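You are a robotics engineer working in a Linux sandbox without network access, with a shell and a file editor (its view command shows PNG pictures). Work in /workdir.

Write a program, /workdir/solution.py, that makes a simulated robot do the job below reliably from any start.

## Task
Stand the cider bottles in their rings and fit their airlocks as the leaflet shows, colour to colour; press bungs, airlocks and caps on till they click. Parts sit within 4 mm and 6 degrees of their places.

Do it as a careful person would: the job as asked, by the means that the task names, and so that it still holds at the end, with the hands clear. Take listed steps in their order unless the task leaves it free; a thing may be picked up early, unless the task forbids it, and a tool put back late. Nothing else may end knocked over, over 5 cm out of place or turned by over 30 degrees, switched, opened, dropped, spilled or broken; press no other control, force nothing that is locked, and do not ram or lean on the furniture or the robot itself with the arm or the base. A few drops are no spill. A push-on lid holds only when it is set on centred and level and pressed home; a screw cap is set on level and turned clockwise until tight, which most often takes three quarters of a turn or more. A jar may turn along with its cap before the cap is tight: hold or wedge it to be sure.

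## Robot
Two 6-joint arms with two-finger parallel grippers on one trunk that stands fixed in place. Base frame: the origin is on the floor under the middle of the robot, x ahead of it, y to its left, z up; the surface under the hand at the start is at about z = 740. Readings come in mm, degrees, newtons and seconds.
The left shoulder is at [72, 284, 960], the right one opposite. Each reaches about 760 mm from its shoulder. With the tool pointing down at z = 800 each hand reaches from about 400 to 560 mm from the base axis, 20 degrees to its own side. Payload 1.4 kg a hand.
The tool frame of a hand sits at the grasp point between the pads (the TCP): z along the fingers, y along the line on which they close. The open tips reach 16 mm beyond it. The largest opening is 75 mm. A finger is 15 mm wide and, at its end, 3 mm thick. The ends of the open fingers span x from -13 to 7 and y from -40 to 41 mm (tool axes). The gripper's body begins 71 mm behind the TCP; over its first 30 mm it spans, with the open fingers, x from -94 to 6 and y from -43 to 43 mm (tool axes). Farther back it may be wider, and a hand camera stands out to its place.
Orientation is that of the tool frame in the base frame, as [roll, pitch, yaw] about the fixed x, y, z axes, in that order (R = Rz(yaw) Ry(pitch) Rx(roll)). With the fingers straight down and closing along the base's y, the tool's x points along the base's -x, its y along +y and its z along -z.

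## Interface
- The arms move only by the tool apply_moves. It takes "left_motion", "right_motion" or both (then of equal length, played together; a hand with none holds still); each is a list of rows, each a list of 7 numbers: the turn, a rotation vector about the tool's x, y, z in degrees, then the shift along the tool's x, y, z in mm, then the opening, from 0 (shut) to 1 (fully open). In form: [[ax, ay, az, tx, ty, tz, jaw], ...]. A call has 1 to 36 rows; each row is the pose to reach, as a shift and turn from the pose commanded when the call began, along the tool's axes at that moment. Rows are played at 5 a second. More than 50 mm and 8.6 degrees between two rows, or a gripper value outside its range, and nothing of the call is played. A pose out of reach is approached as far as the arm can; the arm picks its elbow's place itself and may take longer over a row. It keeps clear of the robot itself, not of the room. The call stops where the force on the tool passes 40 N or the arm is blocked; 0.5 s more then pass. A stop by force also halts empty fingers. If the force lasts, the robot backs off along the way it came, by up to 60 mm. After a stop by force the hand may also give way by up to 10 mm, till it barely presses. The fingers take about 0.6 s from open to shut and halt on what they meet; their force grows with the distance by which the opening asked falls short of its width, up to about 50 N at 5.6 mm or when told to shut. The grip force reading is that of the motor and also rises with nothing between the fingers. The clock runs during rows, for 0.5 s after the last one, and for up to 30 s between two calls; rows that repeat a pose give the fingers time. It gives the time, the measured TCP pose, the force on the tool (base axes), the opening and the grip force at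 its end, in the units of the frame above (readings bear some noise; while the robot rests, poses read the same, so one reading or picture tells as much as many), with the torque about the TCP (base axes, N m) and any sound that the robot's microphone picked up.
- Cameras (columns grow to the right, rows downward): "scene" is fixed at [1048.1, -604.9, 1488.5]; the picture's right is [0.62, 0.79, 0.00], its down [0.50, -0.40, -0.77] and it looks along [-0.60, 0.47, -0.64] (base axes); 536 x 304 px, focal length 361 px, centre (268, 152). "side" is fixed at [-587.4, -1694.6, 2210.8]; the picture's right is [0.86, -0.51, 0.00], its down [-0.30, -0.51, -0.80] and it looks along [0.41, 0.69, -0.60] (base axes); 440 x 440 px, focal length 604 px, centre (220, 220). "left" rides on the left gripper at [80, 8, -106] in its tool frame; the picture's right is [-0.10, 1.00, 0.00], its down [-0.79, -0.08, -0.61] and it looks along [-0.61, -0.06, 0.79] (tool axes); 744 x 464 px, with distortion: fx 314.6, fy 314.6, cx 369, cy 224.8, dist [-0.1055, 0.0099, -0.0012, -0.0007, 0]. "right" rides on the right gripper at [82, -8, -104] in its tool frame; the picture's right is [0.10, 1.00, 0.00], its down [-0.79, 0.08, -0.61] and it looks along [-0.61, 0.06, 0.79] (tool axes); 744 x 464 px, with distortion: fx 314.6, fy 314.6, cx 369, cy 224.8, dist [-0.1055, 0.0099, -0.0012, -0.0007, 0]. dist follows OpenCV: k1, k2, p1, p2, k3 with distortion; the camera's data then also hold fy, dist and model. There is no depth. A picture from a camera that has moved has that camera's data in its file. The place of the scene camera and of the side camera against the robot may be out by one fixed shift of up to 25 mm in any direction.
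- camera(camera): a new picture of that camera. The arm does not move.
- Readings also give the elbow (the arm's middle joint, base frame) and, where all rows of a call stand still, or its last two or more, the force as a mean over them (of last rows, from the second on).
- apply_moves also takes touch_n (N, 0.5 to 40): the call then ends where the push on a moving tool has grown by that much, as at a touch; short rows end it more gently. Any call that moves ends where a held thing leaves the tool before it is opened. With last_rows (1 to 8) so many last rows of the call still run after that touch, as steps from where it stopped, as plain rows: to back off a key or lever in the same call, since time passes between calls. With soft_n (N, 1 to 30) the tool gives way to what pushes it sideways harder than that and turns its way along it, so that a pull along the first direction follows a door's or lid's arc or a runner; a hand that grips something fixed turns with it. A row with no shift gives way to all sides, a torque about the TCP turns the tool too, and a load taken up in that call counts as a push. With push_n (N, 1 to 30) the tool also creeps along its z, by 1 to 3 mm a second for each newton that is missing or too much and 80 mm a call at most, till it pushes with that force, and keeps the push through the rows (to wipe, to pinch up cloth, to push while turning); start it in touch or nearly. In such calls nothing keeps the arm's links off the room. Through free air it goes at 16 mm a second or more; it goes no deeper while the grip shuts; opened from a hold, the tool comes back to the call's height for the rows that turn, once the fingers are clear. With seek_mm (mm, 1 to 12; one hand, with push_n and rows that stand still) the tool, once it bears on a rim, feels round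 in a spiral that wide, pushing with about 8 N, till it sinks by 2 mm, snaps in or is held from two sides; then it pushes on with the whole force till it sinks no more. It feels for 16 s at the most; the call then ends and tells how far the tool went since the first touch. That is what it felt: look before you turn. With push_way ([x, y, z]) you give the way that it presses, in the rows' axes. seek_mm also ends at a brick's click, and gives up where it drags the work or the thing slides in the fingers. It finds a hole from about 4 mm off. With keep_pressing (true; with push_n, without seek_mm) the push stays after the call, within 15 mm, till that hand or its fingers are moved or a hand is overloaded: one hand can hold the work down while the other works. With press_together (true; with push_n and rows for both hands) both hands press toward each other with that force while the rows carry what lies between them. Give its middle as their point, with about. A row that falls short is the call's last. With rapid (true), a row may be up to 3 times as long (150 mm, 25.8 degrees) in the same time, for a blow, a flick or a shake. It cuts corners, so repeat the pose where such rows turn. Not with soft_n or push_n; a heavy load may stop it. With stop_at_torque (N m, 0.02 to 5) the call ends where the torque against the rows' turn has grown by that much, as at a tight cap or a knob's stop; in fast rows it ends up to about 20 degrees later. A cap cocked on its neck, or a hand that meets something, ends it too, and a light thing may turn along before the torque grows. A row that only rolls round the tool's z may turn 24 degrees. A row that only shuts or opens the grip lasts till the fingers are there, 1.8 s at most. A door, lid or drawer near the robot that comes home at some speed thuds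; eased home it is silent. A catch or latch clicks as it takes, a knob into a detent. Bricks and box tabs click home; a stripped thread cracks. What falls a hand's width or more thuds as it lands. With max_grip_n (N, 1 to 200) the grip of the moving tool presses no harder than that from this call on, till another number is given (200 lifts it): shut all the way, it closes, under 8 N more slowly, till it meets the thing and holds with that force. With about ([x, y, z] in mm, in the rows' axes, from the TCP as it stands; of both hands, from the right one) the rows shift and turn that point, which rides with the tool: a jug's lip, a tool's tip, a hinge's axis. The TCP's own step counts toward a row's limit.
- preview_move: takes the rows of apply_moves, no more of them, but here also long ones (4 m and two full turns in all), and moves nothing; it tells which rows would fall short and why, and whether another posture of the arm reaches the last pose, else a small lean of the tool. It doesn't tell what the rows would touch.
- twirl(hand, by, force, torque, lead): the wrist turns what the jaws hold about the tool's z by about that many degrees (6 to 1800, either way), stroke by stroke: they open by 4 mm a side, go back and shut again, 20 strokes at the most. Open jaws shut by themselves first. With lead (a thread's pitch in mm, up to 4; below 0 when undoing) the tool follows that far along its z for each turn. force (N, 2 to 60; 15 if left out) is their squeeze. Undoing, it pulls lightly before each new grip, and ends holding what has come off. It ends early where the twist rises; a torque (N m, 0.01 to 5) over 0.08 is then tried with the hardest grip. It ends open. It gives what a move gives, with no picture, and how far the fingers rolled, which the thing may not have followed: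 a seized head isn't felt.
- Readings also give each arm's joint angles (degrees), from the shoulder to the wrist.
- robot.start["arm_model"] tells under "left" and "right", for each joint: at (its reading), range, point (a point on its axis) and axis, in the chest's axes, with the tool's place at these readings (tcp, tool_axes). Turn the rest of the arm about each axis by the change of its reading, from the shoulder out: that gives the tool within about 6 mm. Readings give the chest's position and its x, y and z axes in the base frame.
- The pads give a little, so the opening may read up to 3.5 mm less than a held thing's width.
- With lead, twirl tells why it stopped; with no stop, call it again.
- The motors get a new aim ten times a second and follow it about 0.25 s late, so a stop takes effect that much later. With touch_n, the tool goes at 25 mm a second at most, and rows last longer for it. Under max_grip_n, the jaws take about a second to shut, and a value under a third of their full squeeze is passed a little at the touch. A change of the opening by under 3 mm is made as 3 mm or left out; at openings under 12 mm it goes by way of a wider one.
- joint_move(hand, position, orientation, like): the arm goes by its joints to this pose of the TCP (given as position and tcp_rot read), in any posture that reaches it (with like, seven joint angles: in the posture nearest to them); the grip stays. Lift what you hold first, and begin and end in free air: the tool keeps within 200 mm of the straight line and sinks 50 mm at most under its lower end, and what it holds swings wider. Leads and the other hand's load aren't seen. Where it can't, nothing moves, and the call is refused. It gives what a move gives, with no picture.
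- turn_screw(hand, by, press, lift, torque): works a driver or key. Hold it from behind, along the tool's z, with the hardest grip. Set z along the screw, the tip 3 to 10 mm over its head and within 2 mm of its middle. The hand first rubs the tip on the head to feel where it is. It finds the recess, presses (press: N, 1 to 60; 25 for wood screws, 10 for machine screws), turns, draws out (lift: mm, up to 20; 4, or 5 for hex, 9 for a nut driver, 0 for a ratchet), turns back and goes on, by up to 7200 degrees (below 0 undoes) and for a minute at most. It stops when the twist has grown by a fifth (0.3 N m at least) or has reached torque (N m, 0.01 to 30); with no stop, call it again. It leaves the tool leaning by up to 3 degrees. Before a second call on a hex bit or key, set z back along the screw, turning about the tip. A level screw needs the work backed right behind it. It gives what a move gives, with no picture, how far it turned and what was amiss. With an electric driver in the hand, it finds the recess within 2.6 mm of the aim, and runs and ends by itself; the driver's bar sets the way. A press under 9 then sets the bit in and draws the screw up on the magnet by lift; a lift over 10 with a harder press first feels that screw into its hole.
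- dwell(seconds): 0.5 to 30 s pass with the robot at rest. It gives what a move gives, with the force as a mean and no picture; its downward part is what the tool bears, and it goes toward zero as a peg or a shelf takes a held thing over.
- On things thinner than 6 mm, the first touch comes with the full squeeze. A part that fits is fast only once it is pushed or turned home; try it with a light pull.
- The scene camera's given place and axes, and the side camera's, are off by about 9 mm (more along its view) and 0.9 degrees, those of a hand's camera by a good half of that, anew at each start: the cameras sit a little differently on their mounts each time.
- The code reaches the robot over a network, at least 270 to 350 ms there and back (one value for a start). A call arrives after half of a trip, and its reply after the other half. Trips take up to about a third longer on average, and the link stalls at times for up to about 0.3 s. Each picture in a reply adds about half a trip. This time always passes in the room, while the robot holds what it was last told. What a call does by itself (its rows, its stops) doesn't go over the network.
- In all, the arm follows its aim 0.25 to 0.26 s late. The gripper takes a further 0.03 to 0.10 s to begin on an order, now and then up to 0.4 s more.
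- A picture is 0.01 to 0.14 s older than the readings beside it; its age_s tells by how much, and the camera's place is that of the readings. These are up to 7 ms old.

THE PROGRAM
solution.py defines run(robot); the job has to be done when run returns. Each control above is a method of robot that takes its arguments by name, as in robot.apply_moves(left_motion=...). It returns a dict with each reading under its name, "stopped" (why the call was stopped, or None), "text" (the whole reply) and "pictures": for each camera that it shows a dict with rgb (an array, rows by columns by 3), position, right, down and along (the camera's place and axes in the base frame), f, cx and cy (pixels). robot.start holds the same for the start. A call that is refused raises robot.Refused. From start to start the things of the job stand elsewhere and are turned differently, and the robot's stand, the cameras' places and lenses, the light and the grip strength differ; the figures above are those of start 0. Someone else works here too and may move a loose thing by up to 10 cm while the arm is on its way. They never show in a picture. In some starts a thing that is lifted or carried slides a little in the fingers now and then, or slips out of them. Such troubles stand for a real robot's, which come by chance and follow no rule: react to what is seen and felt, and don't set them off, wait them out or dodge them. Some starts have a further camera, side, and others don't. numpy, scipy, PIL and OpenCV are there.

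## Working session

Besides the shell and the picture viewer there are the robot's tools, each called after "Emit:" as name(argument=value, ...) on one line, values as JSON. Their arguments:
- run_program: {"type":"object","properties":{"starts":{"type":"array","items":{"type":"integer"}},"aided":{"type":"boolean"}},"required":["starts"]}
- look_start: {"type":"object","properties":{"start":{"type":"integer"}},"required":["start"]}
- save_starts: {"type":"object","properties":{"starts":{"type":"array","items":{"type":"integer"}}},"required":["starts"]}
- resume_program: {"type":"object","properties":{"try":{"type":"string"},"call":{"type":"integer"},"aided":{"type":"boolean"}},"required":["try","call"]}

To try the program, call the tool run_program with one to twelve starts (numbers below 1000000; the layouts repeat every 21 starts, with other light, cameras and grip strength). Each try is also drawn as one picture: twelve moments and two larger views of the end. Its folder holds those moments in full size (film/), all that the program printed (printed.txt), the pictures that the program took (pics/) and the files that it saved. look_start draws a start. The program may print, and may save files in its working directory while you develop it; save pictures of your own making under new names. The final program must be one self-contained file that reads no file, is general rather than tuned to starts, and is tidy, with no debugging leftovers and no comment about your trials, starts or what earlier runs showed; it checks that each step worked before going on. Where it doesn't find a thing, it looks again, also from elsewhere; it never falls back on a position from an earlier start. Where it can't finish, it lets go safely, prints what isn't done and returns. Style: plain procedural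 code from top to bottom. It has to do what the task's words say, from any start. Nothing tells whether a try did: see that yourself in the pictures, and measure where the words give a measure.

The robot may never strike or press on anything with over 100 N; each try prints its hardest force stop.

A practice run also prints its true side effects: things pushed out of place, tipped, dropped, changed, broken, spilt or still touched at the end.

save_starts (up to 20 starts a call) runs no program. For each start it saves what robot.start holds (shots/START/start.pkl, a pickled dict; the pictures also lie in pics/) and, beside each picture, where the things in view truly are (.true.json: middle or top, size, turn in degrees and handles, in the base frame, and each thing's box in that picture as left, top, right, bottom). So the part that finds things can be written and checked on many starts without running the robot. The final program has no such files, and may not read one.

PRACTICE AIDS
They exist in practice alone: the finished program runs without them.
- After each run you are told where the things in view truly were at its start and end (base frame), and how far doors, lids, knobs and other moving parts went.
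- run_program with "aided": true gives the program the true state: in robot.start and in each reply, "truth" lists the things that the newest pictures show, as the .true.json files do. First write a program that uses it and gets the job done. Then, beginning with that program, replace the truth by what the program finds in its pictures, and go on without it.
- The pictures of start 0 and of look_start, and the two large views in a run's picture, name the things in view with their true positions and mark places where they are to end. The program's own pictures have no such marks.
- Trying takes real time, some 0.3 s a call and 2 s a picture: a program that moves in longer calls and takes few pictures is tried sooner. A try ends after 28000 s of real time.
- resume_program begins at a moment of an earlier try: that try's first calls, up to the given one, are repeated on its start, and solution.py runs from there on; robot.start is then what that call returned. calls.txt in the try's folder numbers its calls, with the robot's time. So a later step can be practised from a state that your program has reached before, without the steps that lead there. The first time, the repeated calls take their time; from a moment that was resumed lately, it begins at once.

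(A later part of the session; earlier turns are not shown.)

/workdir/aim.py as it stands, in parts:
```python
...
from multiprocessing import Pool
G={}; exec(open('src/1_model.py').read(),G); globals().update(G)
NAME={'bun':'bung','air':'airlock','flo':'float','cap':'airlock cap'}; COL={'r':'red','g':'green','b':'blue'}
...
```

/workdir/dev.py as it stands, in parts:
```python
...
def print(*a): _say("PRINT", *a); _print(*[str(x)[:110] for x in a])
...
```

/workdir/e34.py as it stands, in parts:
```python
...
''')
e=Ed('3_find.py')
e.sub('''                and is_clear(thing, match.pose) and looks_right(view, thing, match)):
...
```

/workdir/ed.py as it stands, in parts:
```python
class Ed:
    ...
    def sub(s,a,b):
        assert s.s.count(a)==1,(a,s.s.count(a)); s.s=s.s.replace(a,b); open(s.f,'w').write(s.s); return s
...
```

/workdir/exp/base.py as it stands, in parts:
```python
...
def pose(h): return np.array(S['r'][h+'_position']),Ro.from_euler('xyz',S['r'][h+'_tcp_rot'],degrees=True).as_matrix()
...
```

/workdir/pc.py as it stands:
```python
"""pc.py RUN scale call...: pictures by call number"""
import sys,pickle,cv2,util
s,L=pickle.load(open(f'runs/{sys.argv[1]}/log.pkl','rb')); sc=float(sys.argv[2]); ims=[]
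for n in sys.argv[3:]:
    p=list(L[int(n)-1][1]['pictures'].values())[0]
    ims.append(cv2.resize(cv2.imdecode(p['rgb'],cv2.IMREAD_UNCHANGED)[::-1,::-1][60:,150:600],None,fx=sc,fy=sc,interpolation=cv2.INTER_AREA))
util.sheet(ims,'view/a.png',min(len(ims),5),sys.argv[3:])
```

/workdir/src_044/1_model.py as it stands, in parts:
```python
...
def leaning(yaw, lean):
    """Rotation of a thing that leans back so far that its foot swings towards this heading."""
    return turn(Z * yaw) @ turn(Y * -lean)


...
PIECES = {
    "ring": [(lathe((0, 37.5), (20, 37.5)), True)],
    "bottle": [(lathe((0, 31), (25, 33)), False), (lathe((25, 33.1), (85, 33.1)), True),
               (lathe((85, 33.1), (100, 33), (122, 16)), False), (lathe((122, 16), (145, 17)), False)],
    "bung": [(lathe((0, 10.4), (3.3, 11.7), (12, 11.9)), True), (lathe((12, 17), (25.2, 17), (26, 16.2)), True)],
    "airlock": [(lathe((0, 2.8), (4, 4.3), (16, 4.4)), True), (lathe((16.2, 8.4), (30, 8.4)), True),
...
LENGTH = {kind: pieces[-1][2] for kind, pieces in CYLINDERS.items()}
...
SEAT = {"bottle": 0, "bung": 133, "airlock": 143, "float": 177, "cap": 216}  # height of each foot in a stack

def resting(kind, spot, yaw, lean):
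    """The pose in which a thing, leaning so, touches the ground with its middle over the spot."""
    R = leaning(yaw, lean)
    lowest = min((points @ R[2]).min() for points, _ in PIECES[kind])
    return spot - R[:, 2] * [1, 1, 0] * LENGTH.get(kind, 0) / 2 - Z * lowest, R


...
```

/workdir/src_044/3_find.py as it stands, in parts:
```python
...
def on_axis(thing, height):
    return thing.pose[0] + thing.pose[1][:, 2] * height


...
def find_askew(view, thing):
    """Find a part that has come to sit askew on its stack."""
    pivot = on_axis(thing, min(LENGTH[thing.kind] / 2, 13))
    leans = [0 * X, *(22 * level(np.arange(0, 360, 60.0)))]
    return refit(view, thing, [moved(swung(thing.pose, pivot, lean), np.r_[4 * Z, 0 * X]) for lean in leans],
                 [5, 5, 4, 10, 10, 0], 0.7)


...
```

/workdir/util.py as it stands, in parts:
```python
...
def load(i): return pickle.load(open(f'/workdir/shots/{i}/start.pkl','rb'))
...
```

Emit:
run_program(starts=[479162,679834,776651,459617,217700,522266,571199,134717,204552], aided=true)

```text
start 479162: the program ran to its end; ended at 901 s after 403 calls; force stops 0; side effects: none; picture: runs/045_start479162/film.png
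truly, at the start (base frame, mm): red trial bottle middle [421.0, 658.0, 812.0], turned 15.0 degrees; airlock float middle [536.0, 342.0, 762.0], turned -152.0 degrees; green trial bottle middle [555.0, 433.0, 812.0], turned -175.0 degrees; airlock float middle [721.0, -133.0, 762.0], turned -161.0 degrees; blue trial bottle middle [439.0, 491.0, 812.0], turned 1.0 degrees; airlock float middle [300.0, 118.0, 762.0], turned 156.0 degrees; red bung middle [735.0, -84.0, 753.0], turned -80.0 degrees; red airlock middle [620.0, -95.0, 757.0], turned 9.0 degrees; red airlock cap middle [559.0, -305.0, 747.0], turned -27.0 degrees; green bung middle [500.0, -180.0, 753.0], turned 57.0 degrees; green airlock middle [531.0, 110.0, 757.0], turned -131.0 degrees; green airlock cap middle [413.0, -134.0, 747.0], turned 85.0 degrees; blue bung middle [324.0, -59.0, 753.0], turned -131.0 degrees; blue airlock middle [639.0, 232.0, 757.0], turned 22.0 degrees; blue airlock cap middle [271.0, -152.0, 747.0], turned 92.0 degrees
truly, at the end (base frame, mm): red trial bottle middle [449.0, 349.0, 832.0], turned 106.0 degrees; airlock float middle [536.0, 342.0, 762.0], turned -152.0 degrees; green trial bottle middle [451.0, 249.0, 832.0], turned -53.0 degrees; airlock float middle [721.0, -133.0, 762.0], turned -161.0 degrees; blue trial bottle middle [450.0, 151.0, 832.0], turned 4.0 degrees; airlock float middle [300.0, 118.0, 762.0], turned 156.0 degrees; red bung middle [735.0, -84.0, 753.0], turned -80.0 degrees; red airlock middle [620.0, -95.0, 757.0], turned 9.0 degrees; red airlock cap middle [559.0, -305.0, 747.0], turned -27.0 degrees; green bung middle [500.0, -180.0, 753.0], turned 57.0 degrees; green airlock middle [591.0, 123.0, 757.0], turned 156.0 degrees; green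 airlock cap middle [413.0, -134.0, 747.0], turned 85.0 degrees; blue bung middle [324.0, -59.0, 753.0], turned -131.0 degrees; blue airlock middle [639.0, 232.0, 757.0], turned 22.0 degrees; blue airlock cap middle [271.0, -152.0, 747.0], turned 92.0 degrees
green airlock: it has moved
green bottle: it slipped from the fingers
red bottle: it slipped from the fingers
blue bottle: it slipped from the fingers
Not fitted: red bung, green bung, blue bung, red cap, green cap, blue cap, red airlock, green airlock, blue ai
calls 403 pics 126 t 901 cpu 81

start 679834: the program ran to its end; ended at 590 s after 268 calls; force stops 0; side effects: none; picture: runs/045_start679834/film.png
truly, at the start (base frame, mm): red trial bottle middle [383.0, 270.0, 812.0], turned 114.0 degrees; airlock float middle [385.0, 109.0, 762.0], turned 156.0 degrees; green trial bottle middle [633.0, 67.0, 812.0], turned -15.0 degrees; airlock float middle [437.0, -283.0, 762.0], turned 41.0 degrees; blue trial bottle middle [666.0, 365.0, 812.0], turned 40.0 degrees; airlock float middle [503.0, -267.0, 762.0], turned 58.0 degrees; red bung middle [576.0, -28.0, 753.0], turned -114.0 degrees; red airlock middle [452.0, -200.0, 757.0], turned -46.0 degrees; red airlock cap middle [372.0, -11.0, 747.0], turned -5.0 degrees; green bung middle [728.0, -132.0, 753.0], turned -27.0 degrees; green airlock middle [400.0, -365.0, 757.0], turned 130.0 degrees; green airlock cap middle [285.0, -328.0, 747.0], turned 9.0 degrees; blue bung middle [694.0, -278.0, 753.0], turned -174.0 degrees; blue airlock middle [339.0, -335.0, 757.0], turned -46.0 degrees; blue airlock cap middle [672.0, -54.0, 747.0], turned 130.0 degrees
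truly, at the end (base frame, mm): red trial bottle middle [499.0, 201.0, 832.0], turned -16.0 degrees; airlock float middle [385.0, 109.0, 762.0], turned 156.0 degrees; green trial bottle middle [500.0, 101.0, 832.0], turned 153.0 degrees; airlock float middle [437.0, -283.0, 762.0], turned 41.0 degrees; blue trial bottle middle [501.0, -1.0, 832.0], turned -1.0 degrees; airlock float middle [503.0, -267.0, 762.0], turned 58.0 degrees; red bung middle [449.0, 365.0, 753.0], turned -92.0 degrees; red airlock middle [452.0, -200.0, 757.0], turned -46.0 degrees; red airlock cap middle [372.0, -11.0, 747.0], turned -5.0 degrees; green bung middle [686.0, -139.0, 753.0], turned -26.0 degrees; green airlock middle [400.0, -365.0, 757.0], turned 130.0 degrees; green airlock cap middle [285.0, -328.0, 747.0], turned 9.0 degrees; blue bung middle [694.0, -278.0, 753.0], turned -174.0 degrees; blue airlock middle [339.0, -335.0, 757.0], turned -46.0 degrees; blue airlock cap middle [672.0, -54.0, 747.0], turned 130.0 degrees
green bottle: it slipped from the fingers
red bottle: it slipped from the fingers
Not fitted: red bung, green bung, blue bung, red cap, green cap, blue cap, red airlock, green airlock, blue ai
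calls 268 pics 75 t 590 cpu 62

start 776651: the program ran to its end; ended at 755 s after 359 calls; force stops 0; side effects: none; picture: runs/045_start776651/film.png
truly, at the start (base frame, mm): red trial bottle middle [348.0, 626.0, 812.0], turned 42.0 degrees; airlock float middle [365.0, -272.0, 762.0], turned -139.0 degrees; green trial bottle middle [353.0, 196.0, 812.0], turned 69.0 degrees; airlock float middle [689.0, 47.0, 762.0], turned -157.0 degrees; blue trial bottle middle [405.0, 333.0, 812.0], turned -5.0 degrees; airlock float middle [488.0, -81.0, 762.0], turned 90.0 degrees; red bung middle [570.0, -301.0, 753.0], turned 9.0 degrees; red airlock middle [659.0, 167.0, 757.0], turned 130.0 degrees; red airlock cap middle [385.0, -124.0, 747.0], turned -171.0 degrees; green bung middle [670.0, -42.0, 753.0], turned 92.0 degrees; green airlock middle [685.0, -281.0, 757.0], turned -129.0 degrees; green airlock cap middle [413.0, -38.0, 747.0], turned 127.0 degrees; blue bung middle [703.0, -166.0, 753.0], turned -35.0 degrees; blue airlock middle [504.0, -159.0, 757.0], turned -33.0 degrees; blue airlock cap middle [637.0, -328.0, 747.0], turned 175.0 degrees
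truly, at the end (base frame, mm): red trial bottle middle [501.0, 300.0, 832.0], turned -135.0 degrees; airlock float middle [365.0, -272.0, 762.0], turned -139.0 degrees; green trial bottle middle [499.0, 200.0, 832.0], turned 76.0 degrees; airlock float middle [343.0, 58.0, 762.0], turned -156.0 degrees; blue trial bottle middle [500.0, 100.0, 832.0], turned -100.0 degrees; airlock float middle [488.0, -81.0, 762.0], turned 90.0 degrees; red bung middle [570.0, -301.0, 753.0], turned 9.0 degrees; red airlock middle [355.0, 427.0, 757.0], turned -47.0 degrees; red airlock cap middle [385.0, -124.0, 747.0], turned -171.0 degrees; green bung middle [670.0, -42.0, 753.0], turned 92.0 degrees; green airlock middle [685.0, -281.0, 757.0], turned -129.0 degrees; green airlock cap middle [413.0, -38.0, 747.0], turned 127.0 degrees; blue bung middle [703.0, -166.0, 753.0], turned -35.0 degrees; blue airlock middle [504.0, -159.0, 757.0], turned -33.0 degrees; blue airlock cap middle [637.0, -328.0, 747.0], turned 175.0 degrees
red bottle: it slipped from the fingers
blue bottle: it slipped from the fingers
blue bottle: it slipped from the fingers
blue bottle: it slipped from the fingers
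Not fitted: red bung, green bung, blue bung, red cap, green cap, blue cap, red airlock, green airlock, blue ai
calls 359 pics 103 t 754 cpu 68

start 459617: the program ran to its end; ended at 419 s after 205 calls; force stops 0; side effects: none; picture: runs/045_start459617/film.png
truly, at the start (base frame, mm): red trial bottle middle [500.0, 321.0, 812.0], turned 119.0 degrees; airlock float middle [456.0, -482.0, 762.0], turned 139.0 degrees; green trial bottle middle [604.0, 411.0, 812.0], turned -73.0 degrees; airlock float middle [342.0, -225.0, 762.0], turned 5.0 degrees; blue trial bottle middle [681.0, 137.0, 812.0], turned -54.0 degrees; airlock float middle [320.0, -400.0, 762.0], turned -173.0 degrees; red bung middle [754.0, -285.0, 753.0], turned 109.0 degrees; red airlock middle [483.0, -361.0, 757.0], turned -176.0 degrees; red airlock cap middle [451.0, -229.0, 747.0], turned -177.0 degrees; green bung middle [566.0, -329.0, 753.0], turned 58.0 degrees; green airlock middle [619.0, -227.0, 757.0], turned -5.0 degrees; green airlock cap middle [509.0, -557.0, 747.0], turned -62.0 degrees; blue bung middle [539.0, -268.0, 753.0], turned -8.0 degrees; blue airlock middle [367.0, -424.0, 757.0], turned -100.0 degrees; blue airlock cap middle [676.0, -194.0, 747.0], turned 58.0 degrees; airlock rack middle [660.0, -350.0, 755.0], turned -90.0 degrees
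truly, at the end (base frame, mm): red trial bottle middle [548.0, 50.0, 832.0], turned 99.0 degrees; airlock float middle [456.0, -482.0, 762.0], turned 139.0 degrees; green trial bottle middle [550.0, -51.0, 832.0], turned -120.0 degrees; airlock float middle [342.0, -225.0, 762.0], turned 5.0 degrees; blue trial bottle middle [549.0, -149.0, 832.0], turned 66.0 degrees; airlock float middle [320.0, -400.0, 762.0], turned -173.0 degrees; red bung middle [754.0, -285.0, 753.0], turned 109.0 degrees; red airlock middle [483.0, -361.0, 757.0], turned -176.0 degrees; red airlock cap middle [451.0, -229.0, 747.0], turned -177.0 degrees; green bung middle [566.0, -329.0, 753.0], turned 58.0 degrees; green airlock middle [619.0, -227.0, 757.0], turned -5.0 degrees; green airlock cap middle [509.0, -557.0, 747.0], turned -62.0 degrees; blue bung middle [539.0, -268.0, 753.0], turned -8.0 degrees; blue airlock middle [367.0, -424.0, 757.0], turned -100.0 degrees; blue airlock cap middle [676.0, -194.0, 747.0], turned 58.0 degrees
blue bottle: it slipped from the fingers
red bottle: it slipped from the fingers
blue bottle: it has moved
Not fitted: red bung, green bung, blue bung, red cap, green cap, blue cap, red airlock, green airlock, blue ai
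calls 205 pics 58 t 419 cpu 44

start 217700: the program ran to its end; ended at 1313 s after 538 calls; force stops 0; side effects: cider flask blue broken; spilled 253 ml or g; something was spilt; picture: runs/045_start217700/film.png
truly, at the start (base frame, mm): red trial bottle middle [368.0, 550.0, 812.0], turned 108.0 degrees; airlock float middle [358.0, 218.0, 762.0], turned 39.0 degrees; green trial bottle middle [354.0, 387.0, 812.0], turned -4.0 degrees; airlock float middle [605.0, 234.0, 762.0], turned 9.0 degrees; blue trial bottle middle [604.0, 587.0, 812.0], turned -83.0 degrees; airlock float middle [438.0, -203.0, 762.0], turned -47.0 degrees; red bung middle [683.0, -26.0, 753.0], turned 3.0 degrees; red airlock middle [684.0, 112.0, 757.0], turned -55.0 degrees; red airlock cap middle [298.0, 132.0, 747.0], turned -91.0 degrees; green bung middle [529.0, -97.0, 753.0], turned -172.0 degrees; green airlock middle [473.0, 3.0, 757.0], turned 82.0 degrees; green airlock cap middle [387.0, 12.0, 747.0], turned 8.0 degrees; blue bung middle [445.0, -88.0, 753.0], turned -100.0 degrees; blue airlock middle [298.0, 134.0, 771.0], turned -143.0 degrees; blue airlock cap middle [681.0, 290.0, 747.0], turned -100.0 degrees
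truly, at the end (base frame, mm): red trial bottle middle [500.0, 399.0, 832.0], turned 80.0 degrees; airlock float middle [358.0, 218.0, 762.0], turned 39.0 degrees; green trial bottle middle [501.0, 299.0, 832.0], turned 135.0 degrees; airlock float middle [605.0, 234.0, 762.0], turned 9.0 degrees; blue trial bottle middle [-1421.0, 7344.0, -60011.0], turned -88.0 degrees; airlock float middle [438.0, -203.0, 762.0], turned -47.0 degrees; red bung middle [683.0, -26.0, 753.0], turned 3.0 degrees; red airlock middle [684.0, 112.0, 757.0], turned -55.0 degrees; red airlock cap middle [298.0, 132.0, 747.0], turned -91.0 degrees; green bung middle [529.0, -97.0, 753.0], turned -172.0 degrees; green airlock middle [473.0, 3.0, 757.0], turned 82.0 degrees; green airlock cap middle [387.0, 12.0, 747.0], turned 8.0 degrees; blue bung middle [445.0, -88.0, 753.0], turned -100.0 degrees; blue airlock middle [298.0, 134.0, 771.0], turned -143.0 degrees; blue airlock cap middle [388.0, 146.0, 747.0], turned -125.0 degrees
blue bottle: it slipped from the fingers
blue bottle: not found
red bottle: it slipped from the fingers
green bottle: it slipped from the fingers
blue bottle: not found
blue bottle: not found
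blue bottle: not found
Not fitted: blue bottle, red bung, green bung, blue bung, red cap, green cap, blue cap, red airlock, green air
calls 538 pics 212 t 1313 cpu 83

start 522266: the program ran to its end; ended at 540 s after 269 calls; force stops 0; side effects: none; picture: runs/045_start522266/film.png
truly, at the start (base frame, mm): red trial bottle middle [336.0, 601.0, 812.0], turned -147.0 degrees; airlock float middle [589.0, 341.0, 762.0], turned -104.0 degrees; green trial bottle middle [341.0, 416.0, 812.0], turned 172.0 degrees; airlock float middle [657.0, 234.0, 762.0], turned 175.0 degrees; blue trial bottle middle [533.0, 605.0, 812.0], turned 163.0 degrees; airlock float middle [611.0, 180.0, 762.0], turned 178.0 degrees; red bung middle [371.0, -103.0, 753.0], turned -57.0 degrees; red airlock middle [652.0, -193.0, 757.0], turned -106.0 degrees; red airlock cap middle [553.0, -139.0, 747.0], turned -11.0 degrees; green bung middle [704.0, 79.0, 753.0], turned 66.0 degrees; green airlock middle [390.0, 129.0, 757.0], turned 32.0 degrees; green airlock cap middle [275.0, 57.0, 747.0], turned 32.0 degrees; blue bung middle [471.0, -232.0, 753.0], turned 153.0 degrees; blue airlock middle [470.0, -45.0, 757.0], turned 46.0 degrees; blue airlock cap middle [676.0, 171.0, 747.0], turned 6.0 degrees
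truly, at the end (base frame, mm): red trial bottle middle [498.0, 398.0, 832.0], turned 178.0 degrees; airlock float middle [394.0, 318.0, 762.0], turned -86.0 degrees; green trial bottle middle [501.0, 299.0, 832.0], turned 159.0 degrees; airlock float middle [278.0, 505.0, 762.0], turned -115.0 degrees; blue trial bottle middle [499.0, 200.0, 832.0], turned -58.0 degrees; airlock float middle [611.0, 180.0, 762.0], turned 178.0 degrees; red bung middle [371.0, -103.0, 753.0], turned -57.0 degrees; red airlock middle [652.0, -193.0, 757.0], turned -106.0 degrees; red airlock cap middle [553.0, -139.0, 747.0], turned -11.0 degrees; green bung middle [704.0, 79.0, 753.0], turned 66.0 degrees; green airlock middle [390.0, 129.0, 757.0], turned 32.0 degrees; green airlock cap middle [275.0, 57.0, 747.0], turned 32.0 degrees; blue bung middle [471.0, -232.0, 753.0], turned 153.0 degrees; blue airlock middle [470.0, -45.0, 757.0], turned 46.0 degrees; blue airlock cap middle [372.0, 246.0, 747.0], turned -22.0 degrees
blue bottle: it slipped from the fingers
green bottle: it slipped from the fingers
Not fitted: red bung, green bung, blue bung, red cap, green cap, blue cap, red airlock, green airlock, blue ai
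calls 269 pics 79 t 540 cpu 57

start 571199: the program ran to its end; ended at 553 s after 243 calls; force stops 0; side effects: none; picture: runs/045_start571199/film.png
truly, at the start (base frame, mm): red trial bottle middle [477.0, 330.0, 812.0], turned 156.0 degrees; airlock float middle [706.0, -69.0, 762.0], turned 98.0 degrees; green trial bottle middle [364.0, 179.0, 812.0], turned 60.0 degrees; airlock float middle [637.0, 36.0, 762.0], turned -93.0 degrees; blue trial bottle middle [616.0, 133.0, 812.0], turned -61.0 degrees; airlock float middle [279.0, -333.0, 762.0], turned 175.0 degrees; red bung middle [635.0, -102.0, 753.0], turned 169.0 degrees; red airlock middle [568.0, -406.0, 757.0], turned 13.0 degrees; red airlock cap middle [309.0, -57.0, 747.0], turned -40.0 degrees; green bung middle [681.0, -489.0, 753.0], turned -74.0 degrees; green airlock middle [447.0, -449.0, 757.0], turned 19.0 degrees; green airlock cap middle [367.0, -346.0, 747.0], turned -127.0 degrees; blue bung middle [490.0, -554.0, 753.0], turned 2.0 degrees; blue airlock middle [374.0, -353.0, 771.0], turned 130.0 degrees; blue airlock cap middle [350.0, 70.0, 747.0], turned 81.0 degrees; airlock rack middle [613.0, -329.0, 755.0], turned -86.0 degrees
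truly, at the end (base frame, mm): red trial bottle middle [500.0, 99.0, 832.0], turned 128.0 degrees; airlock float middle [706.0, -69.0, 762.0], turned 98.0 degrees; green trial bottle middle [501.0, -1.0, 832.0], turned 37.0 degrees; airlock float middle [637.0, 36.0, 762.0], turned -93.0 degrees; blue trial bottle middle [501.0, -101.0, 832.0], turned -171.0 degrees; airlock float middle [279.0, -333.0, 762.0], turned 175.0 degrees; red bung middle [635.0, -102.0, 753.0], turned 169.0 degrees; red airlock middle [568.0, -406.0, 757.0], turned 13.0 degrees; red airlock cap middle [309.0, -57.0, 747.0], turned -40.0 degrees; green bung middle [681.0, -489.0, 753.0], turned -74.0 degrees; green airlock middle [447.0, -449.0, 757.0], turned 19.0 degrees; green airlock cap middle [367.0, -346.0, 747.0], turned -127.0 degrees; blue bung middle [490.0, -554.0, 753.0], turned 2.0 degrees; blue airlock middle [374.0, -353.0, 771.0], turned 130.0 degrees; blue airlock cap middle [350.0, 70.0, 747.0], turned 81.0 degrees
blue bottle: it slipped from the fingers
blue bottle: the fingers missed it
green bottle: it slipped from the fingers
Not fitted: red bung, green bung, blue bung, red cap, green cap, blue cap, red airlock, green airlock, blue ai
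calls 243 pics 73 t 553 cpu 53

start 134717: the program ran to its end; ended at 620 s after 310 calls; force stops 0; side effects: none; picture: runs/045_start134717/film.png
truly, at the start (base frame, mm): red trial bottle middle [652.0, 566.0, 812.0], turned 3.0 degrees; airlock float middle [710.0, 194.0, 762.0], turned 17.0 degrees; green trial bottle middle [315.0, 297.0, 812.0], turned -94.0 degrees; airlock float middle [415.0, 122.0, 762.0], turned -8.0 degrees; blue trial bottle middle [375.0, 572.0, 812.0], turned -60.0 degrees; airlock float middle [585.0, 269.0, 762.0], turned -3.0 degrees; red bung middle [609.0, -137.0, 753.0], turned -59.0 degrees; red airlock middle [635.0, 155.0, 757.0], turned -158.0 degrees; red airlock cap middle [327.0, 11.0, 747.0], turned 59.0 degrees; green bung middle [443.0, -168.0, 753.0], turned -64.0 degrees; green airlock middle [638.0, -220.0, 757.0], turned -63.0 degrees; green airlock cap middle [320.0, 140.0, 747.0], turned -121.0 degrees; blue bung middle [489.0, -104.0, 753.0], turned 65.0 degrees; blue airlock middle [409.0, 203.0, 757.0], turned -126.0 degrees; blue airlock cap middle [645.0, 331.0, 747.0], turned 136.0 degrees
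truly, at the end (base frame, mm): red trial bottle middle [498.0, 401.0, 832.0], turned -123.0 degrees; airlock float middle [317.0, 500.0, 762.0], turned 84.0 degrees; green trial bottle middle [501.0, 301.0, 832.0], turned -83.0 degrees; airlock float middle [415.0, 122.0, 762.0], turned -8.0 degrees; blue trial bottle middle [500.0, 199.0, 832.0], turned -104.0 degrees; airlock float middle [455.0, 37.0, 762.0], turned -32.0 degrees; red bung middle [609.0, -137.0, 753.0], turned -59.0 degrees; red airlock middle [635.0, 155.0, 757.0], turned -158.0 degrees; red airlock cap middle [327.0, 11.0, 747.0], turned 59.0 degrees; green bung middle [443.0, -168.0, 753.0], turned -64.0 degrees; green airlock middle [638.0, -220.0, 757.0], turned -63.0 degrees; green airlock cap middle [320.0, 140.0, 747.0], turned -121.0 degrees; blue bung middle [489.0, -104.0, 753.0], turned 65.0 degrees; blue airlock middle [409.0, 203.0, 757.0], turned -126.0 degrees; blue airlock cap middle [360.0, 433.0, 747.0], turned 157.0 degrees
red bottle: it slipped from the fingers
red bottle: it sits askew
blue bottle: it slipped from the fingers
green bottle: it slipped from the fingers
red bottle: it is not where it was
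Not fitted: red bung, green bung, blue bung, red cap, green cap, blue cap, red airlock, green airlock, blue ai
calls 310 pics 94 t 620 cpu 75

start 204552: the program ran to its end; ended at 639 s after 273 calls; force stops 0; side effects: none; picture: runs/045_start204552/film.png
truly, at the start (base frame, mm): red trial bottle middle [574.0, 340.0, 812.0], turned 86.0 degrees; airlock float middle [717.0, -146.0, 762.0], turned 38.0 degrees; green trial bottle middle [366.0, 151.0, 812.0], turned -94.0 degrees; airlock float middle [294.0, -199.0, 762.0], turned -13.0 degrees; blue trial bottle middle [342.0, 282.0, 812.0], turned -137.0 degrees; airlock float middle [463.0, -109.0, 762.0], turned -97.0 degrees; red bung middle [544.0, -436.0, 753.0], turned -117.0 degrees; red airlock middle [570.0, -104.0, 757.0], turned -97.0 degrees; red airlock cap middle [445.0, -227.0, 747.0], turned 168.0 degrees; green bung middle [764.0, -349.0, 753.0], turned -106.0 degrees; green airlock middle [726.0, -391.0, 757.0], turned 14.0 degrees; green airlock cap middle [627.0, -37.0, 747.0], turned 1.0 degrees; blue bung middle [487.0, -367.0, 753.0], turned -8.0 degrees; blue airlock middle [621.0, 68.0, 757.0], turned 118.0 degrees; blue airlock cap middle [387.0, -125.0, 747.0], turned -24.0 degrees; airlock rack middle [589.0, -213.0, 755.0], turned -89.0 degrees
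truly, at the end (base frame, mm): red trial bottle middle [529.0, 381.0, 773.0], turned -10.0 degrees; airlock float middle [717.0, -146.0, 762.0], turned 38.0 degrees; green trial bottle middle [502.0, 100.0, 832.0], turned 51.0 degrees; airlock float middle [294.0, -199.0, 762.0], turned -13.0 degrees; blue trial bottle middle [499.0, -2.0, 832.0], turned -159.0 degrees; airlock float middle [463.0, -109.0, 762.0], turned -97.0 degrees; red bung middle [544.0, -436.0, 753.0], turned -117.0 degrees; red airlock middle [570.0, -104.0, 757.0], turned -97.0 degrees; red airlock cap middle [445.0, -227.0, 747.0], turned 168.0 degrees; green bung middle [764.0, -349.0, 753.0], turned -106.0 degrees; green airlock middle [726.0, -391.0, 757.0], turned 14.0 degrees; green airlock cap middle [627.0, -37.0, 747.0], turned 1.0 degrees; blue bung middle [487.0, -367.0, 753.0], turned -8.0 degrees; blue airlock middle [380.0, -110.0, 757.0], turned -54.0 degrees; blue airlock cap middle [401.0, -139.0, 747.0], turned -21.0 degrees
red bottle: it slipped from the fingers
red bottle: it is not on its seat
red bottle: it sits askew
green bottle: it slipped from the fingers
green bottle: out of reach
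drawing back: out of reach
blue bottle: it slipped from the fingers
red bottle: it is not where it was
red bottle: it is not on its seat
red bottle: it sits askew
red bottle: it is not where it was
red bottle: it sits askew
red bottle: it is not where it was
red bottle: it sits askew
red bottle: it is not where it was
Not fitted: red bottle, red bung, green bung, blue bung, red cap, green cap, blue cap, red airlock, green airl
calls 273 pics 86 t 639 cpu 66
```

```bash
cd /workdir && grep -n -E "bot-r|PRINT|STRESS|HEARD" runs/045_start204552/trace.txt | cut -c1-190 | sed -n 1,90p; echo; grep -E "STRESS|PRINT|bot-b" runs/045_start217700/trace.txt | cut -c1-160 | head -12; for r in runs/045_*/; do grep -A9 "put_down" $r/trace.txt | grep -c "left the tool"; done | tr '\n' ' '
```

```text
5: 37   76.2    locate bot-r 0.9  est[573.  340.  812.6] t1 err[-1.   0.   0.6] t0
25: 55  143.5 pick bot-r  ('l', [5.0, 510.0, 875.0, 0.0, 36.0, 0.0], np.float64(34.0))
26: 59  153.3    look bot-r[0.89 n79 s1.5] est[570.9 341.6 812.5] t1 err[-3.1  1.6  0.5] t0
27: 61  156.0    look bot-r[0.85 n63 s1.5] est[570.1 342.2 812.5] t1 err[-3.9  2.2  0.5] t0
31: 66  163.7    look bot-r[0.84 n54 s1.0] est[568.8 341.7 846.2] t0 err[-2.2  1.7  2.2] t1
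32: 68  168.0 STRESS drop bot-r [522. 240. 965.]
34: 69  171.0 PRINT red bottle: it slipped from the fingers
41: 75  179.1    look bot-r UNSEEN[none] est[476.9 186.3 825.8] t28 err[ -52.1 -194.7   52.8] t90
43: 75  179.1 PRINT red bottle: it is not on its seat
49: 80  188.6    look bot-r UNSEEN[none] est[477.2 186.1 825.6] t27 err[ -51.8 -194.9   52.6] t90
51: 80  188.6 PRINT red bottle: it sits askew
54: 85  204.8    locate bot-r None  true[[529.0, 381.0, 773.0]]
56: 87  207.5    locate bot-r None  true[[529.0, 381.0, 773.0]]
62: 93  217.6 STRESS drop bot-g [386. 117. 930.]
64: 94  220.5 PRINT green bottle: it slipped from the fingers
99:152  380.7 PRINT green bottle: out of reach
101:153  381.7 PRINT drawing back: out of reach
103:157  392.2    locate bot-r None  true[[529.0, 381.0, 773.0]]
107:159  395.1    locate bot-r None  true[[529.0, 381.0, 773.0]]
112:164  403.1    locate bot-r None  true[[529.0, 381.0, 773.0]]
114:168  415.6 STRESS drop bot-b [460.  28. 986.]
116:169  418.4 PRINT blue bottle: it slipped from the fingers
122:174  426.7    locate bot-r None  true[[529.0, 381.0, 773.0]]
137:201  509.2    locate bot-r None  true[[529.0, 381.0, 773.0]]
139:203  511.9    locate bot-r None  true[[529.0, 381.0, 773.0]]
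143:208  519.0    locate bot-r None  true[[529.0, 381.0, 773.0]]
147:212  524.6    locate bot-r None  true[[529.0, 381.0, 773.0]]
149:212  524.6 pick bot-r  ('l', [-18.0, 409.0, 893.0, 44.0, 32.0, 0.0], np.float64(34.0))
150:217  539.6    look bot-r UNSEEN[0.70 n28 s4.8] est[469.5 184.8 833.9] t20 err[ -59.5 -196.2   60.9] t90
151:217  539.6 PRINT red bottle: it is not where it was
157:222  547.9    look bot-r UNSEEN[none] est[478.9 187.1 824.2] t28 err[ -50.1 -193.9   51.2] t90
159:222  547.9 PRINT red bottle: it is not on its seat
163:225  553.2    look bot-r[0.76 n38 s1.5] est[476.3 205.7 817.2] t19 err[ -52.7 -175.3   44.2] t90
164:225  553.2 PRINT red bottle: it sits askew
167:229  561.2    locate bot-r None  true[[529.0, 381.0, 773.0]]
172:231  564.1    locate bot-r None  true[[529.0, 381.0, 773.0]]
179:235  571.4    locate bot-r None  true[[529.0, 381.0, 773.0]]
195:249  591.7 pick bot-r  ('l', [-12.0, 404.0, 875.0, -11.0, 54.0, 0.0], np.float64(34.0))
196:252  597.8    locate bot-r None  true[[529.0, 381.0, 773.0]]
197:252  597.8    look bot-r UNSEEN[0.34 n27 s0.8] est[475.9 205.6 817.2] t19 err[ -53.1 -175.4   44.2] t90
198:252  597.8 PRINT red bottle: it is not where it was
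204:258  607.4    look bot-r[0.81 n44 s1.5] est[476.1 185.6 824.6] t18 err[ -52.9 -195.4   51.6] t90
205:258  607.4 PRINT red bottle: it sits askew
207:258  607.4 pick bot-r  ('l', [-18.0, 419.0, 884.0, 54.0, 48.0, 0.0], np.float64(34.0))
208:261  613.1    locate bot-r None  true[[529.0, 381.0, 773.0]]
209:261  613.1    look bot-r UNSEEN[0.32 n25 s1.5] est[476.2 185.4 824.5] t18 err[ -52.8 -195.6   51.5] t90
210:261  613.1 PRINT red bottle: it is not where it was
216:268  625.5    look bot-r[0.86 n43 s1.9] est[479.1 188.4 818.4] t18 err[ -49.9 -192.6   45.4] t90
217:268  625.5 PRINT red bottle: it sits askew
219:268  625.5 pick bot-r  ('l', [-17.0, 422.0, 877.0, 55.0, 56.0, 0.0], np.float64(34.0))
220:271  631.7    locate bot-r None  true[[529.0, 381.0, 773.0]]
221:271  631.7    look bot-r UNSEEN[0.39 n28 s2.2] est[479.1 188.4 818.4] t18 err[ -49.9 -192.6   45.4] t90
222:271  631.7 PRINT red bottle: it is not where it was
224:273  638.8 PRINT Not fitted: red bottle, red bung, green bung, blue bung, red cap, green cap, blue cap, red airlock, green airlock, blue airlock, white float, white float, white float

 37   76.7    locate bot-b 0.94  est[598.7 594.  812.5] t1 err[-5.3  7.   0.5] t0
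 71  178.3 pick bot-b  ('l', [29.0, 610.0, 875.0, -0.0, 36.0, 0.0], np.float64(34.0))
 74  191.6    look bot-b[0.91 n83 s2.1] est[595.5 595.1 813.1] t1 err[-8.5  8.1  1.1] t0
 76  194.3    look bot-b[0.87 n62 s1.6] est[594.7 595.2 813.1] t1 err[-9.3  8.2  1.1] t0
 80  201.6    look bot-b[0.95 n63 s3.0] est[595.1 596.  850. ] t0 err[-6.9 10.   4. ] t1
 82  206.9 STRESS drop bot-b [ 600.  466. 1030.]
 83  209.7 PRINT blue bottle: it slipped from the fingers
 84  211.5 search bot-b 
 88  217.7    locate bot-b None  true[[-1421.0, 7344.0, -60011.0]]
 90  224.2    locate bot-b None  true[[-1421.0, 7344.0, -60011.0]]
 94  231.9    locate bot-b None  true[[-1421.0, 7344.0, -60011.0]]
100  243.5    locate bot-b None  true[[-1421.0, 7344.0, -60011.0]]
0 0 0 0 0 0 0 0 0 
```

```bash
cd /workdir && cat replay.py t44.py; sed -n 95,102p runs/045_start204552/trace.txt | cut -c1-200; grep -n "def looks_right" -A32 src/2_see.py
```

```text
"""python replay.py RUN n1 n2 ... : replays a run's own program on its log; pickles the world just before calls n (1-based) are answered"""
import sys,glob,pickle,cv2,os,copy
d=glob.glob(f'/workdir/runs/{sys.argv[1]}*')[0]; stops=sorted(map(int,sys.argv[2:]))
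start,LOG=pickle.load(open(d+'/log.pkl','rb'))
src=open(d+'/solution.py').read()
G={'__name__':'__main__'}; exec(compile(src,'sol','exec'),G); Record=G['Record']; G['_print']=lambda *a:None
class Done(BaseException): pass
class Rb:
    class Refused(Exception): pass
    n=0
    def call(s,**kw):
        s.n+=1
        if s.n in stops:
            w=G['world']; pickle.dump({k:v for k,v in vars(w).items() if k not in('robot','reply')},open(f'/tmp/w_{sys.argv[1]}_{s.n}.pkl','wb'))
            if s.n==stops[-1]: raise Done
        if s.n>len(LOG): print('past end'); raise Done
        k,r=LOG[s.n-1]
        if set(k)!=set(kw): print('diverged',s.n); raise Done
        return dict(r,pictures={h:dict(p,rgb=cv2.imdecode(p['rgb'],cv2.IMREAD_UNCHANGED)) for h,p in r['pictures'].items()})
    camera=apply_moves=call
rb=Rb(); rb.start=start; os.chdir('/tmp')
try: G['run'](rb)
except Done: pass
from off import *
import top
def W(run,n):
    vars(world).update(pickle.load(open(f'/tmp/w_{run}_{n}.pkl','rb')))
if __name__=='__main__':
    ims=[]
    for a in sys.argv[1:]:
        run,n=a.split(':'); W(run,n); ims.append(top.top_view(title=a))
    util.sheet(ims,'view/top.png',2)
146  370.5    find_slid None  est[362.2 130.  835.2] t5 err[ 0.2 -1.  -0.8] t1
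146  370.5    look bot-g[0.71 n58 s0.8] est[362.2 130.  835.2] t5 err[ 0.2 -1.  -0.8] t1
148  374.0    settle miss[-0.7  0.3 -1.2] trim[ 0.1  0.   0.  -1.  -0.3  0.1]
151  378.3    set_jaws w74.5 f0.1
152  380.7 PRINT green bottle: out of reach
152  380.7 recover 
153  381.7 PRINT drawing back: out of reach
153  381.7 pick bot-b  ('l', [-4.0, 278.0, 875.0, 10.0, 36.0, 0.0], np.float64(34.0))
412:def looks_right(view, thing, match):
413-    """Whether a fitted outline is filled as this kind of thing would be."""
414-    if thing.colour != "white":
415-        floor, least, most = {"ring": (0.25, 0.15, 0.92), "bottle": (0.08, 0.55, 1)}.get(thing.kind, (0.08, 0.7, 1))
416-        region = match.line.coloured[match.line.ids] & in_plain_view(view, thing, match.pose)
417-        inside = unpacked(view.tints[thing.colour][region])
418-        if not len(inside) or not least <= (inside > floor).mean() <= most:
419-            return False
420-    if thing.kind == "cap" and thing.seat and match.score < 0.8 and shows_float(view, thing.seat):
421-        return False
422-    return thing.holder is not None or ends_agree(view, thing, match.pose) >= 0
423-
424-
425-def shines_white(view, thing, match):
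426-    """Whether a fitted outline is pale all over and, where the light falls on it, whiter than the table."""
427-    inside = view.rgb[(match.line.ids > 0) & in_plain_view(view, thing, match.pose)].astype(float)
428-    if not len(inside) or np.percentile(inside.min(1) / (inside.max(1) + 1), 25) < 0.68:
429-        return False
430-    lit = inside[inside[:, 2] >= np.percentile(inside[:, 2], 88)].mean(0)
431-    return lit.min() > 0.82 * lit.max() and lit[2] > min(1.12 * np.median(view.rgb[:200:4, ::4, 2]), 245)
432-
433-
434-def ends_agree(view, thing, pose):
435-    """1 if a picture shows a thing's ends as they would be in this pose, -1 if it shows them otherwise, else 0."""
436-    kind, (p, R) = thing.kind, pose
437-    if is_fallen_bottle(thing, pose):
438-        return cider_agrees(view, thing, pose)
439-    for end, sign in ((LENGTH[kind], 1), (0, -1)) if kind in ("bung", "cap", "float") else ():
440-        if sign * R[:, 2] @ unit(view.camera[0] - p - end * R[:, 2]) > 0.4:
441-            if kind == "bung":
442-                return shows_bore(view, thing, pose, end)
443-            if kind == "cap" and end and shows_bore(view, thing, pose, end) > 0:
444-                return -1
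```

```bash
cd /workdir && python pc.py 045_start204552 0.7 73 75 225 258 268
```

```text
Traceback (most recent call last):
  File "/workdir/pc.py", line 5, in <module>
    p=list(L[int(n)-1][1]['pictures'].values())[0]
      ~~~~~~~~~~~~~~~~~~~~~~~~~~~~~~~~~~~~~~~~~^^^
IndexError: list index out of range
```

View /workdir/view/a.png

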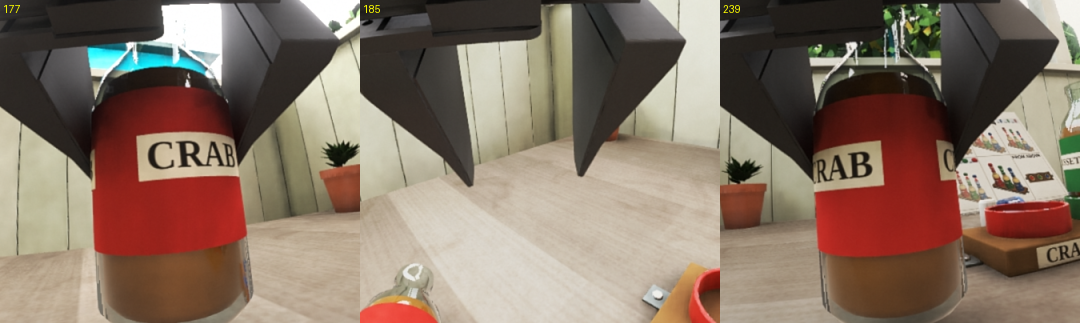

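```bash
cd /workdir && python pc.py 045_start204552 0.7 75 225 258 268; python - <<'E'
import pickle,numpy as np
np.set_printoptions(suppress=True,linewidth=200)
s,L=pickle.load(open('runs/045_start204552/log.pkl','rb'))
for i in (151,152,153,154):
    kw,r=L[i-1]; print(i,len(kw['left_motion']),r['left_position'],r['left_tcp_rot'],r['left_joint angles'],[l for l in r['text'].split('\n') if 'reach' in l])
import glob
for d in sorted(glob.glob('runs/045_*')):
    s,L=pickle.load(open(d+'/log.pkl','rb'))
    for i in range(1,len(L)-1):
        a,b,c=L[i-1][1],L[i][1],L[i+1][1]
        if 60<a.get('left_gripper_width',0)<68 and b.get('left_gripper_width',0)>73 and a.get('left_finger_force',0)>20: print(d[-6:],i+2,b['left_tcp_rot'][1],b['left_joint angles'],c.get('left_joint angles'),'reach' in c['text'])
E
```

```text
151 3 [353.4, 123.3, 810.9] [-173.0, 66.4, -162.3] [51.1, 21.6, 0.0, 153.0, -42.6, 143.5, 39.0] []
152 9 [322.3, 116.7, 865.2] [-172.2, 66.5, -161.3] [57.9, 3.3, 0.0, 151.7, -16.0, 148.4, 47.8] ["left hand out of reach, approached as far as the arm can: row 8 (row 8: the arm would meet the robot's body; short by 5.0 mm and 0.0 degrees)"]
153 4 [322.3, 116.6, 865.2] [-172.2, 66.5, -161.3] [57.9, 3.3, 0.0, 151.7, -16.0, 148.5, 47.8] ["left hand out of reach, approached as far as the arm can: row 1 (row 1: the arm would meet the robot's body; short by 4.0 mm and 0.0 degrees)"]
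154 15 [358.8, 180.9, 1154.5] [-178.3, 41.7, -168.2] [30.5, -2.4, 0.0, 71.1, 76.9, 115.2, 33.7] []
134717 260 36.7 [-47.6, 30.2, 0.0, 116.3, 7.1, 63.4, -46.1] [-50.0, 19.6, 0.0, 113.5, 21.6, 62.5, -48.4] False
134717 280 67.8 [-28.6, 26.6, 0.0, 149.9, -61.9, 114.7, 10.6] [-24.2, 4.4, 0.0, 155.1, -44.1, 118.5, 12.5] False
204552 152 66.4 [51.1, 21.6, 0.0, 153.0, -42.6, 143.5, 39.0] [57.9, 3.3, 0.0, 151.7, -16.0, 148.4, 47.8] True
217700 273 23.0 [-41.6, 32.1, 0.0, 110.9, 37.3, 113.4, 101.0] [-39.1, 25.3, 0.0, 104.0, 52.3, 113.4, 103.6] False
217700 292 68.5 [-67.6, 21.7, 0.0, 151.7, -42.9, 32.7, -42.0] [-75.4, 3.2, 0.0, 149.1, -11.7, 27.6, -53.5] False
459617 77 24.1 [53.9, 56.1, 0.0, 65.6, 38.3, 76.0, -40.7] [52.8, 48.9, 0.0, 62.5, 48.4, 75.7, -41.5] False
479162 170 25.3 [-50.2, 34.7, 0.0, 106.2, 45.2, 114.6, 102.5] [-47.7, 28.0, 0.0, 99.3, 59.8, 114.6, 105.0] False
479162 243 65.5 [-70.1, 23.6, 0.0, 147.3, -39.4, 38.4, -37.7] [-76.8, 5.3, 0.0, 146.7, -14.1, 33.6, -45.6] False
479162 293 13.5 [-52.2, 40.4, 0.0, 95.9, 45.5, 103.4, 96.0] [-50.9, 34.1, 0.0, 89.3, 58.7, 103.4, 97.2] False
479162 313 66.8 [-74.3, 24.5, 0.0, 151.5, -45.6, 37.0, -38.0] [-82.2, 4.0, 0.0, 151.1, -16.6, 31.6, -47.7] False
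479162 354 5.5 [-42.0, 31.4, 0.0, 112.5, 36.4, 84.5, -95.7] [-42.3, 23.0, 0.0, 106.9, 50.0, 84.6, -96.0] False
479162 374 67.5 [-20.3, 26.7, 0.0, 148.3, -45.1, 143.7, 31.2] [-12.9, 7.7, 0.0, 148.3, -18.4, 148.5, 40.8] False
522266 140 21.0 [31.8, 17.5, 0.0, 134.3, 35.2, 110.3, 99.2] [34.3, 7.6, 0.0, 126.7, 53.6, 110.2, 101.5] False
522266 241 64.8 [-49.7, 28.4, 0.0, 156.8, -70.2, 92.3, -2.7] [-48.9, 1.7, 0.0, 164.3, -51.4, 93.0, -2.5] False
571199 111 26.9 [62.6, 62.3, 0.0, 54.5, 42.7, 107.8, 41.3] [63.6, 55.5, 0.0, 51.6, 52.8, 107.9, 42.2] False
679834 104 37.1 [46.6, 34.7, 0.0, 107.9, 31.3, 53.2, -83.3] [43.2, 27.8, 0.0, 102.2, 46.9, 53.1, -87.4] False
679834 176 66.5 [40.7, 17.4, 0.0, 157.5, -43.3, 145.2, 43.8] [49.4, -3.1, 0.0, 153.8, -8.7, 151.0, 55.7] False
679834 219 15.5 [16.2, 21.6, 0.0, 126.9, 31.0, 74.4, -96.1] [14.2, 12.6, 0.0, 119.9, 47.4, 74.4, -98.2] False
679834 239 68.5 [42.5, 20.6, 0.0, 157.1, -46.2, 148.1, 43.4] [51.8, -0.2, 0.0, 153.4, -9.0, 154.3, 57.7] False
776651 125 13.5 [-38.6, 38.7, 0.0, 98.1, 47.8, 76.7, -93.2] [-39.5, 32.3, 0.0, 91.5, 61.2, 76.7, -94.1] False
776651 146 65.1 [-40.3, 30.2, 0.0, 156.5, -72.1, 90.0, 3.5] [-40.0, 4.0, 0.0, 164.6, -54.2, 90.4, 3.6] False
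776651 243 5.6 [-35.2, 39.4, 0.0, 98.9, 45.0, 84.3, -89.9] [-35.5, 32.6, 0.0, 92.9, 57.9, 84.3, -90.1] False
776651 262 65.2 [-26.6, 29.0, 0.0, 154.8, -65.0, 119.4, 16.4] [-21.3, 4.7, 0.0, 160.3, -44.8, 123.8, 19.3] False
776651 298 1.4 [-45.4, 36.5, 0.0, 105.4, 41.0, 91.1, 97.3] [-45.1, 28.9, 0.0, 99.6, 54.4, 91.1, 97.6] False
776651 317 66.2 [-60.5, 30.7, 0.0, 139.9, -41.4, 39.0, -28.0] [-66.5, 13.6, 0.0, 141.8, -20.9, 34.7, -34.5] False
```

View /workdir/view/a.png

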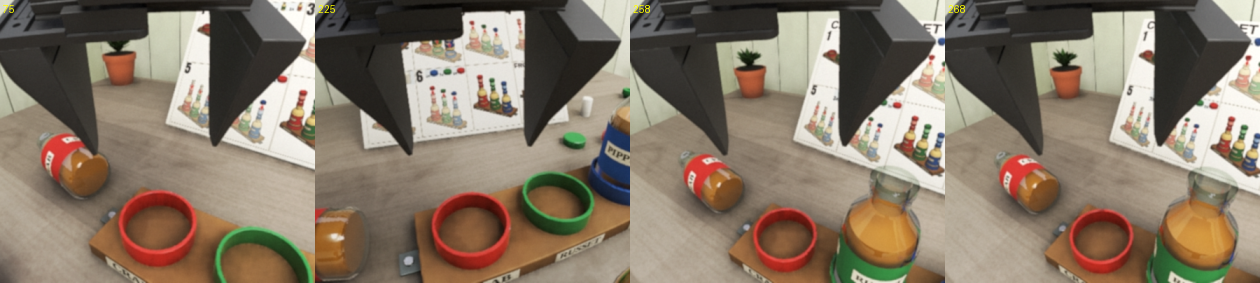

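```bash
cd /workdir && python - <<'E'
from ed import Ed
e=Ed('1_model.py')
e.sub('''def resting(kind, spot, yaw, lean):
    """The pose in which a thing, leaning so, touches the ground with its middle over the spot."""
    R = leaning(yaw, lean)
    lowest = min((points @ R[2]).min() for points, _ in PIECES[kind])
    return spot - R[:, 2] * [1, 1, 0] * LENGTH.get(kind, 0) / 2 - Z * lowest, R
''','''def lowest(kind, R):
    """The height of a turned thing's lowest point over its foot."""
    return min((points @ R[2]).min() for points, _ in PIECES[kind])


def resting(kind, spot, yaw, lean):
    """The pose in which a thing, leaning so, touches the ground with its middle over the spot."""
    R = leaning(yaw, lean)
    return spot - R[:, 2] * [1, 1, 0] * LENGTH.get(kind, 0) / 2 - Z * lowest(kind, R), R
''')
e=Ed('3_find.py')
e.sub('''    """Find a part that has come to sit askew on its stack."""
    pivot = on_axis(thing, min(LENGTH[thing.kind] / 2, 13))
''','''    """Find a part that has come to sit askew on its seat, where it reaches hardly lower than when it is home."""
    pivot, floor = on_axis(thing, min(LENGTH[thing.kind] / 2, 13)), on_axis(thing.seat, SEAT[thing.kind])[2] - 6
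''')
e.sub('''[5, 5, 4, 10, 10, 0], 0.7)''','''[5, 5, 4, 10, 10, 0], 0.7, lambda pose: pose[0][2] + lowest(thing.kind, pose[1]) > floor)''')
E
awk 'length>120' src/*.py; grep -n "lowest" src/*.py; grep -h "find_askew True" runs/0[2-4]*/trace.txt | cut -c1-120 | tail -50; cat off.py
```

```text
src/1_model.py:218:def lowest(kind, R):
src/1_model.py:219:    """The height of a turned thing's lowest point over its foot."""
src/1_model.py:226:    return spot - R[:, 2] * [1, 1, 0] * LENGTH.get(kind, 0) / 2 - Z * lowest(kind, R), R
src/3_find.py:242:                 [5, 5, 4, 10, 10, 0], 0.7, lambda pose: pose[0][2] + lowest(thing.kind, pose[1]) > floor)
646 1138.2    find_askew True  est[449.1 448.8 988.3] t15 err[1.1 0.8 0.3] t15
572 1072.0    find_askew True  est[495.9   0.2 989.4] t20 err[-2.1  1.2  2.4] t20
675 1312.1    find_askew True 
101  236.3    find_askew True  est[476.3 397.2 822.1] t18 err[-204.7   49.2   50.1] t90
 74  179.1    find_askew True  est[476.9 186.3 825.8] t28 err[ -52.1 -194.7   52.8] t90
 79  188.6    find_askew True  est[477.2 186.1 825.6] t27 err[ -51.8 -194.9   52.6] t90
 80  188.6    find_askew True  est[470.  184.8 831.6] t21 err[ -59.  -196.2   58.6] t90
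221  547.9    find_askew True  est[478.9 187.2 824.2] t28 err[ -50.1 -193.8   51.2] t90
224  553.2    find_askew True  est[475.  206.2 819.5] t19 err[ -54.  -174.8   46.5] t90
257  607.4    find_askew True  est[475.4 184.9 826.5] t18 err[ -53.6 -196.1   53.5] t90
267  625.5    find_askew True  est[477.6 187.3 821.8] t18 err[ -51.4 -193.7   48.8] t90
import sys, glob, time, pickle
import util
for f in sorted(glob.glob('/workdir/src/[0-9]_*.py')): exec(compile(open(f).read(),f,'exec'))
np.set_printoptions(precision=2,suppress=True,linewidth=190)
def views_of(L):
    V=[]
    for l in L:
        take_readings(l['r']); V.append(make_view(world.arms[l['hand']=='right'],l['pic']))
    return V
def true_things(T):
    out=[]
    for t in T:
        w=t['name'].split(); kind=w[-1]; colour={'float':'white','rack':'yellow'}.get(kind,w[0]); c=np.array(t['centre'],float)
        if kind=='airlock': R=turn(Z*(t['yaw']+90))@turn(Y*-t['tilt']); p=c-41*R[:,2]
        else: R=turn(Z*t['yaw']); p=c.copy(); p[2]=t['foot_top_z'][0]
        out.append((kind,colour,p,R))
    return out
def draw(view,lines,scale=1):
    im=cv2.resize(view.rgb,None,fx=scale,fy=scale,interpolation=cv2.INTER_CUBIC)
    for px,col in lines:
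        for u,v in px: cv2.circle(im,(int((u+.5)*scale),int((v+.5)*scale)),0 if scale<2 else 1,col,-1)
    return im
def anchor(i,kinds=('bung','cap','bottle','airlock','float')):
    T=true_things(util.truth(i)); used=[]
    for k,c,p,R in T:
        if k not in kinds: continue
        t=next((t for t in world.things if t.kind==k and t.colour==c and t.pose is None),None)
        if t is not None and not any(u==(k,c) and norm(p-q)<5 for u,q in used): assume(t,(p,R),[.3,.3,.3,.3,.3,.3]); used.append(((k,c),p))
def overlay(view,scale=1,things=None):
    place_camera(view); mark_hidden(view); lines=[]
    for t in things or world.things:
        if t.pose:
            l=outline(view,t,pose_in(view,t))
            if len(l.points):
                o,f=edge_offsets(view,t.colour,l,2); g=f&(abs(o)<1)
                lines+=[(l.pixels[g],(255,255,0)),(l.pixels[~g],(255,0,255))]
    im=draw(view,lines,scale)
    for c in cv2.findContours(view.behind_hand,cv2.RETR_LIST,cv2.CHAIN_APPROX_NONE)[0]: cv2.polylines(im,[c*scale],True,(0,255,255))
    return im
def load_map(i):
    world.arms,world.things,world.cov,world.leaflet=pickle.load(open(f'/workdir/maps/{i}.pkl','rb'))
    for k,c,p,R in true_things(util.truth(i)):
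        if k in('cap','bottle') and the(k,c).pose is None: the(k,c).pose=(p,R)

def survey_world(i):
    L=util.survey(i); new_world(Record(start=dict(L[0]['r'],pictures={h:next(l['pic'] for l in L if l['hand']==h) for h in('left','right')}),Refused=ValueError)); return L
```

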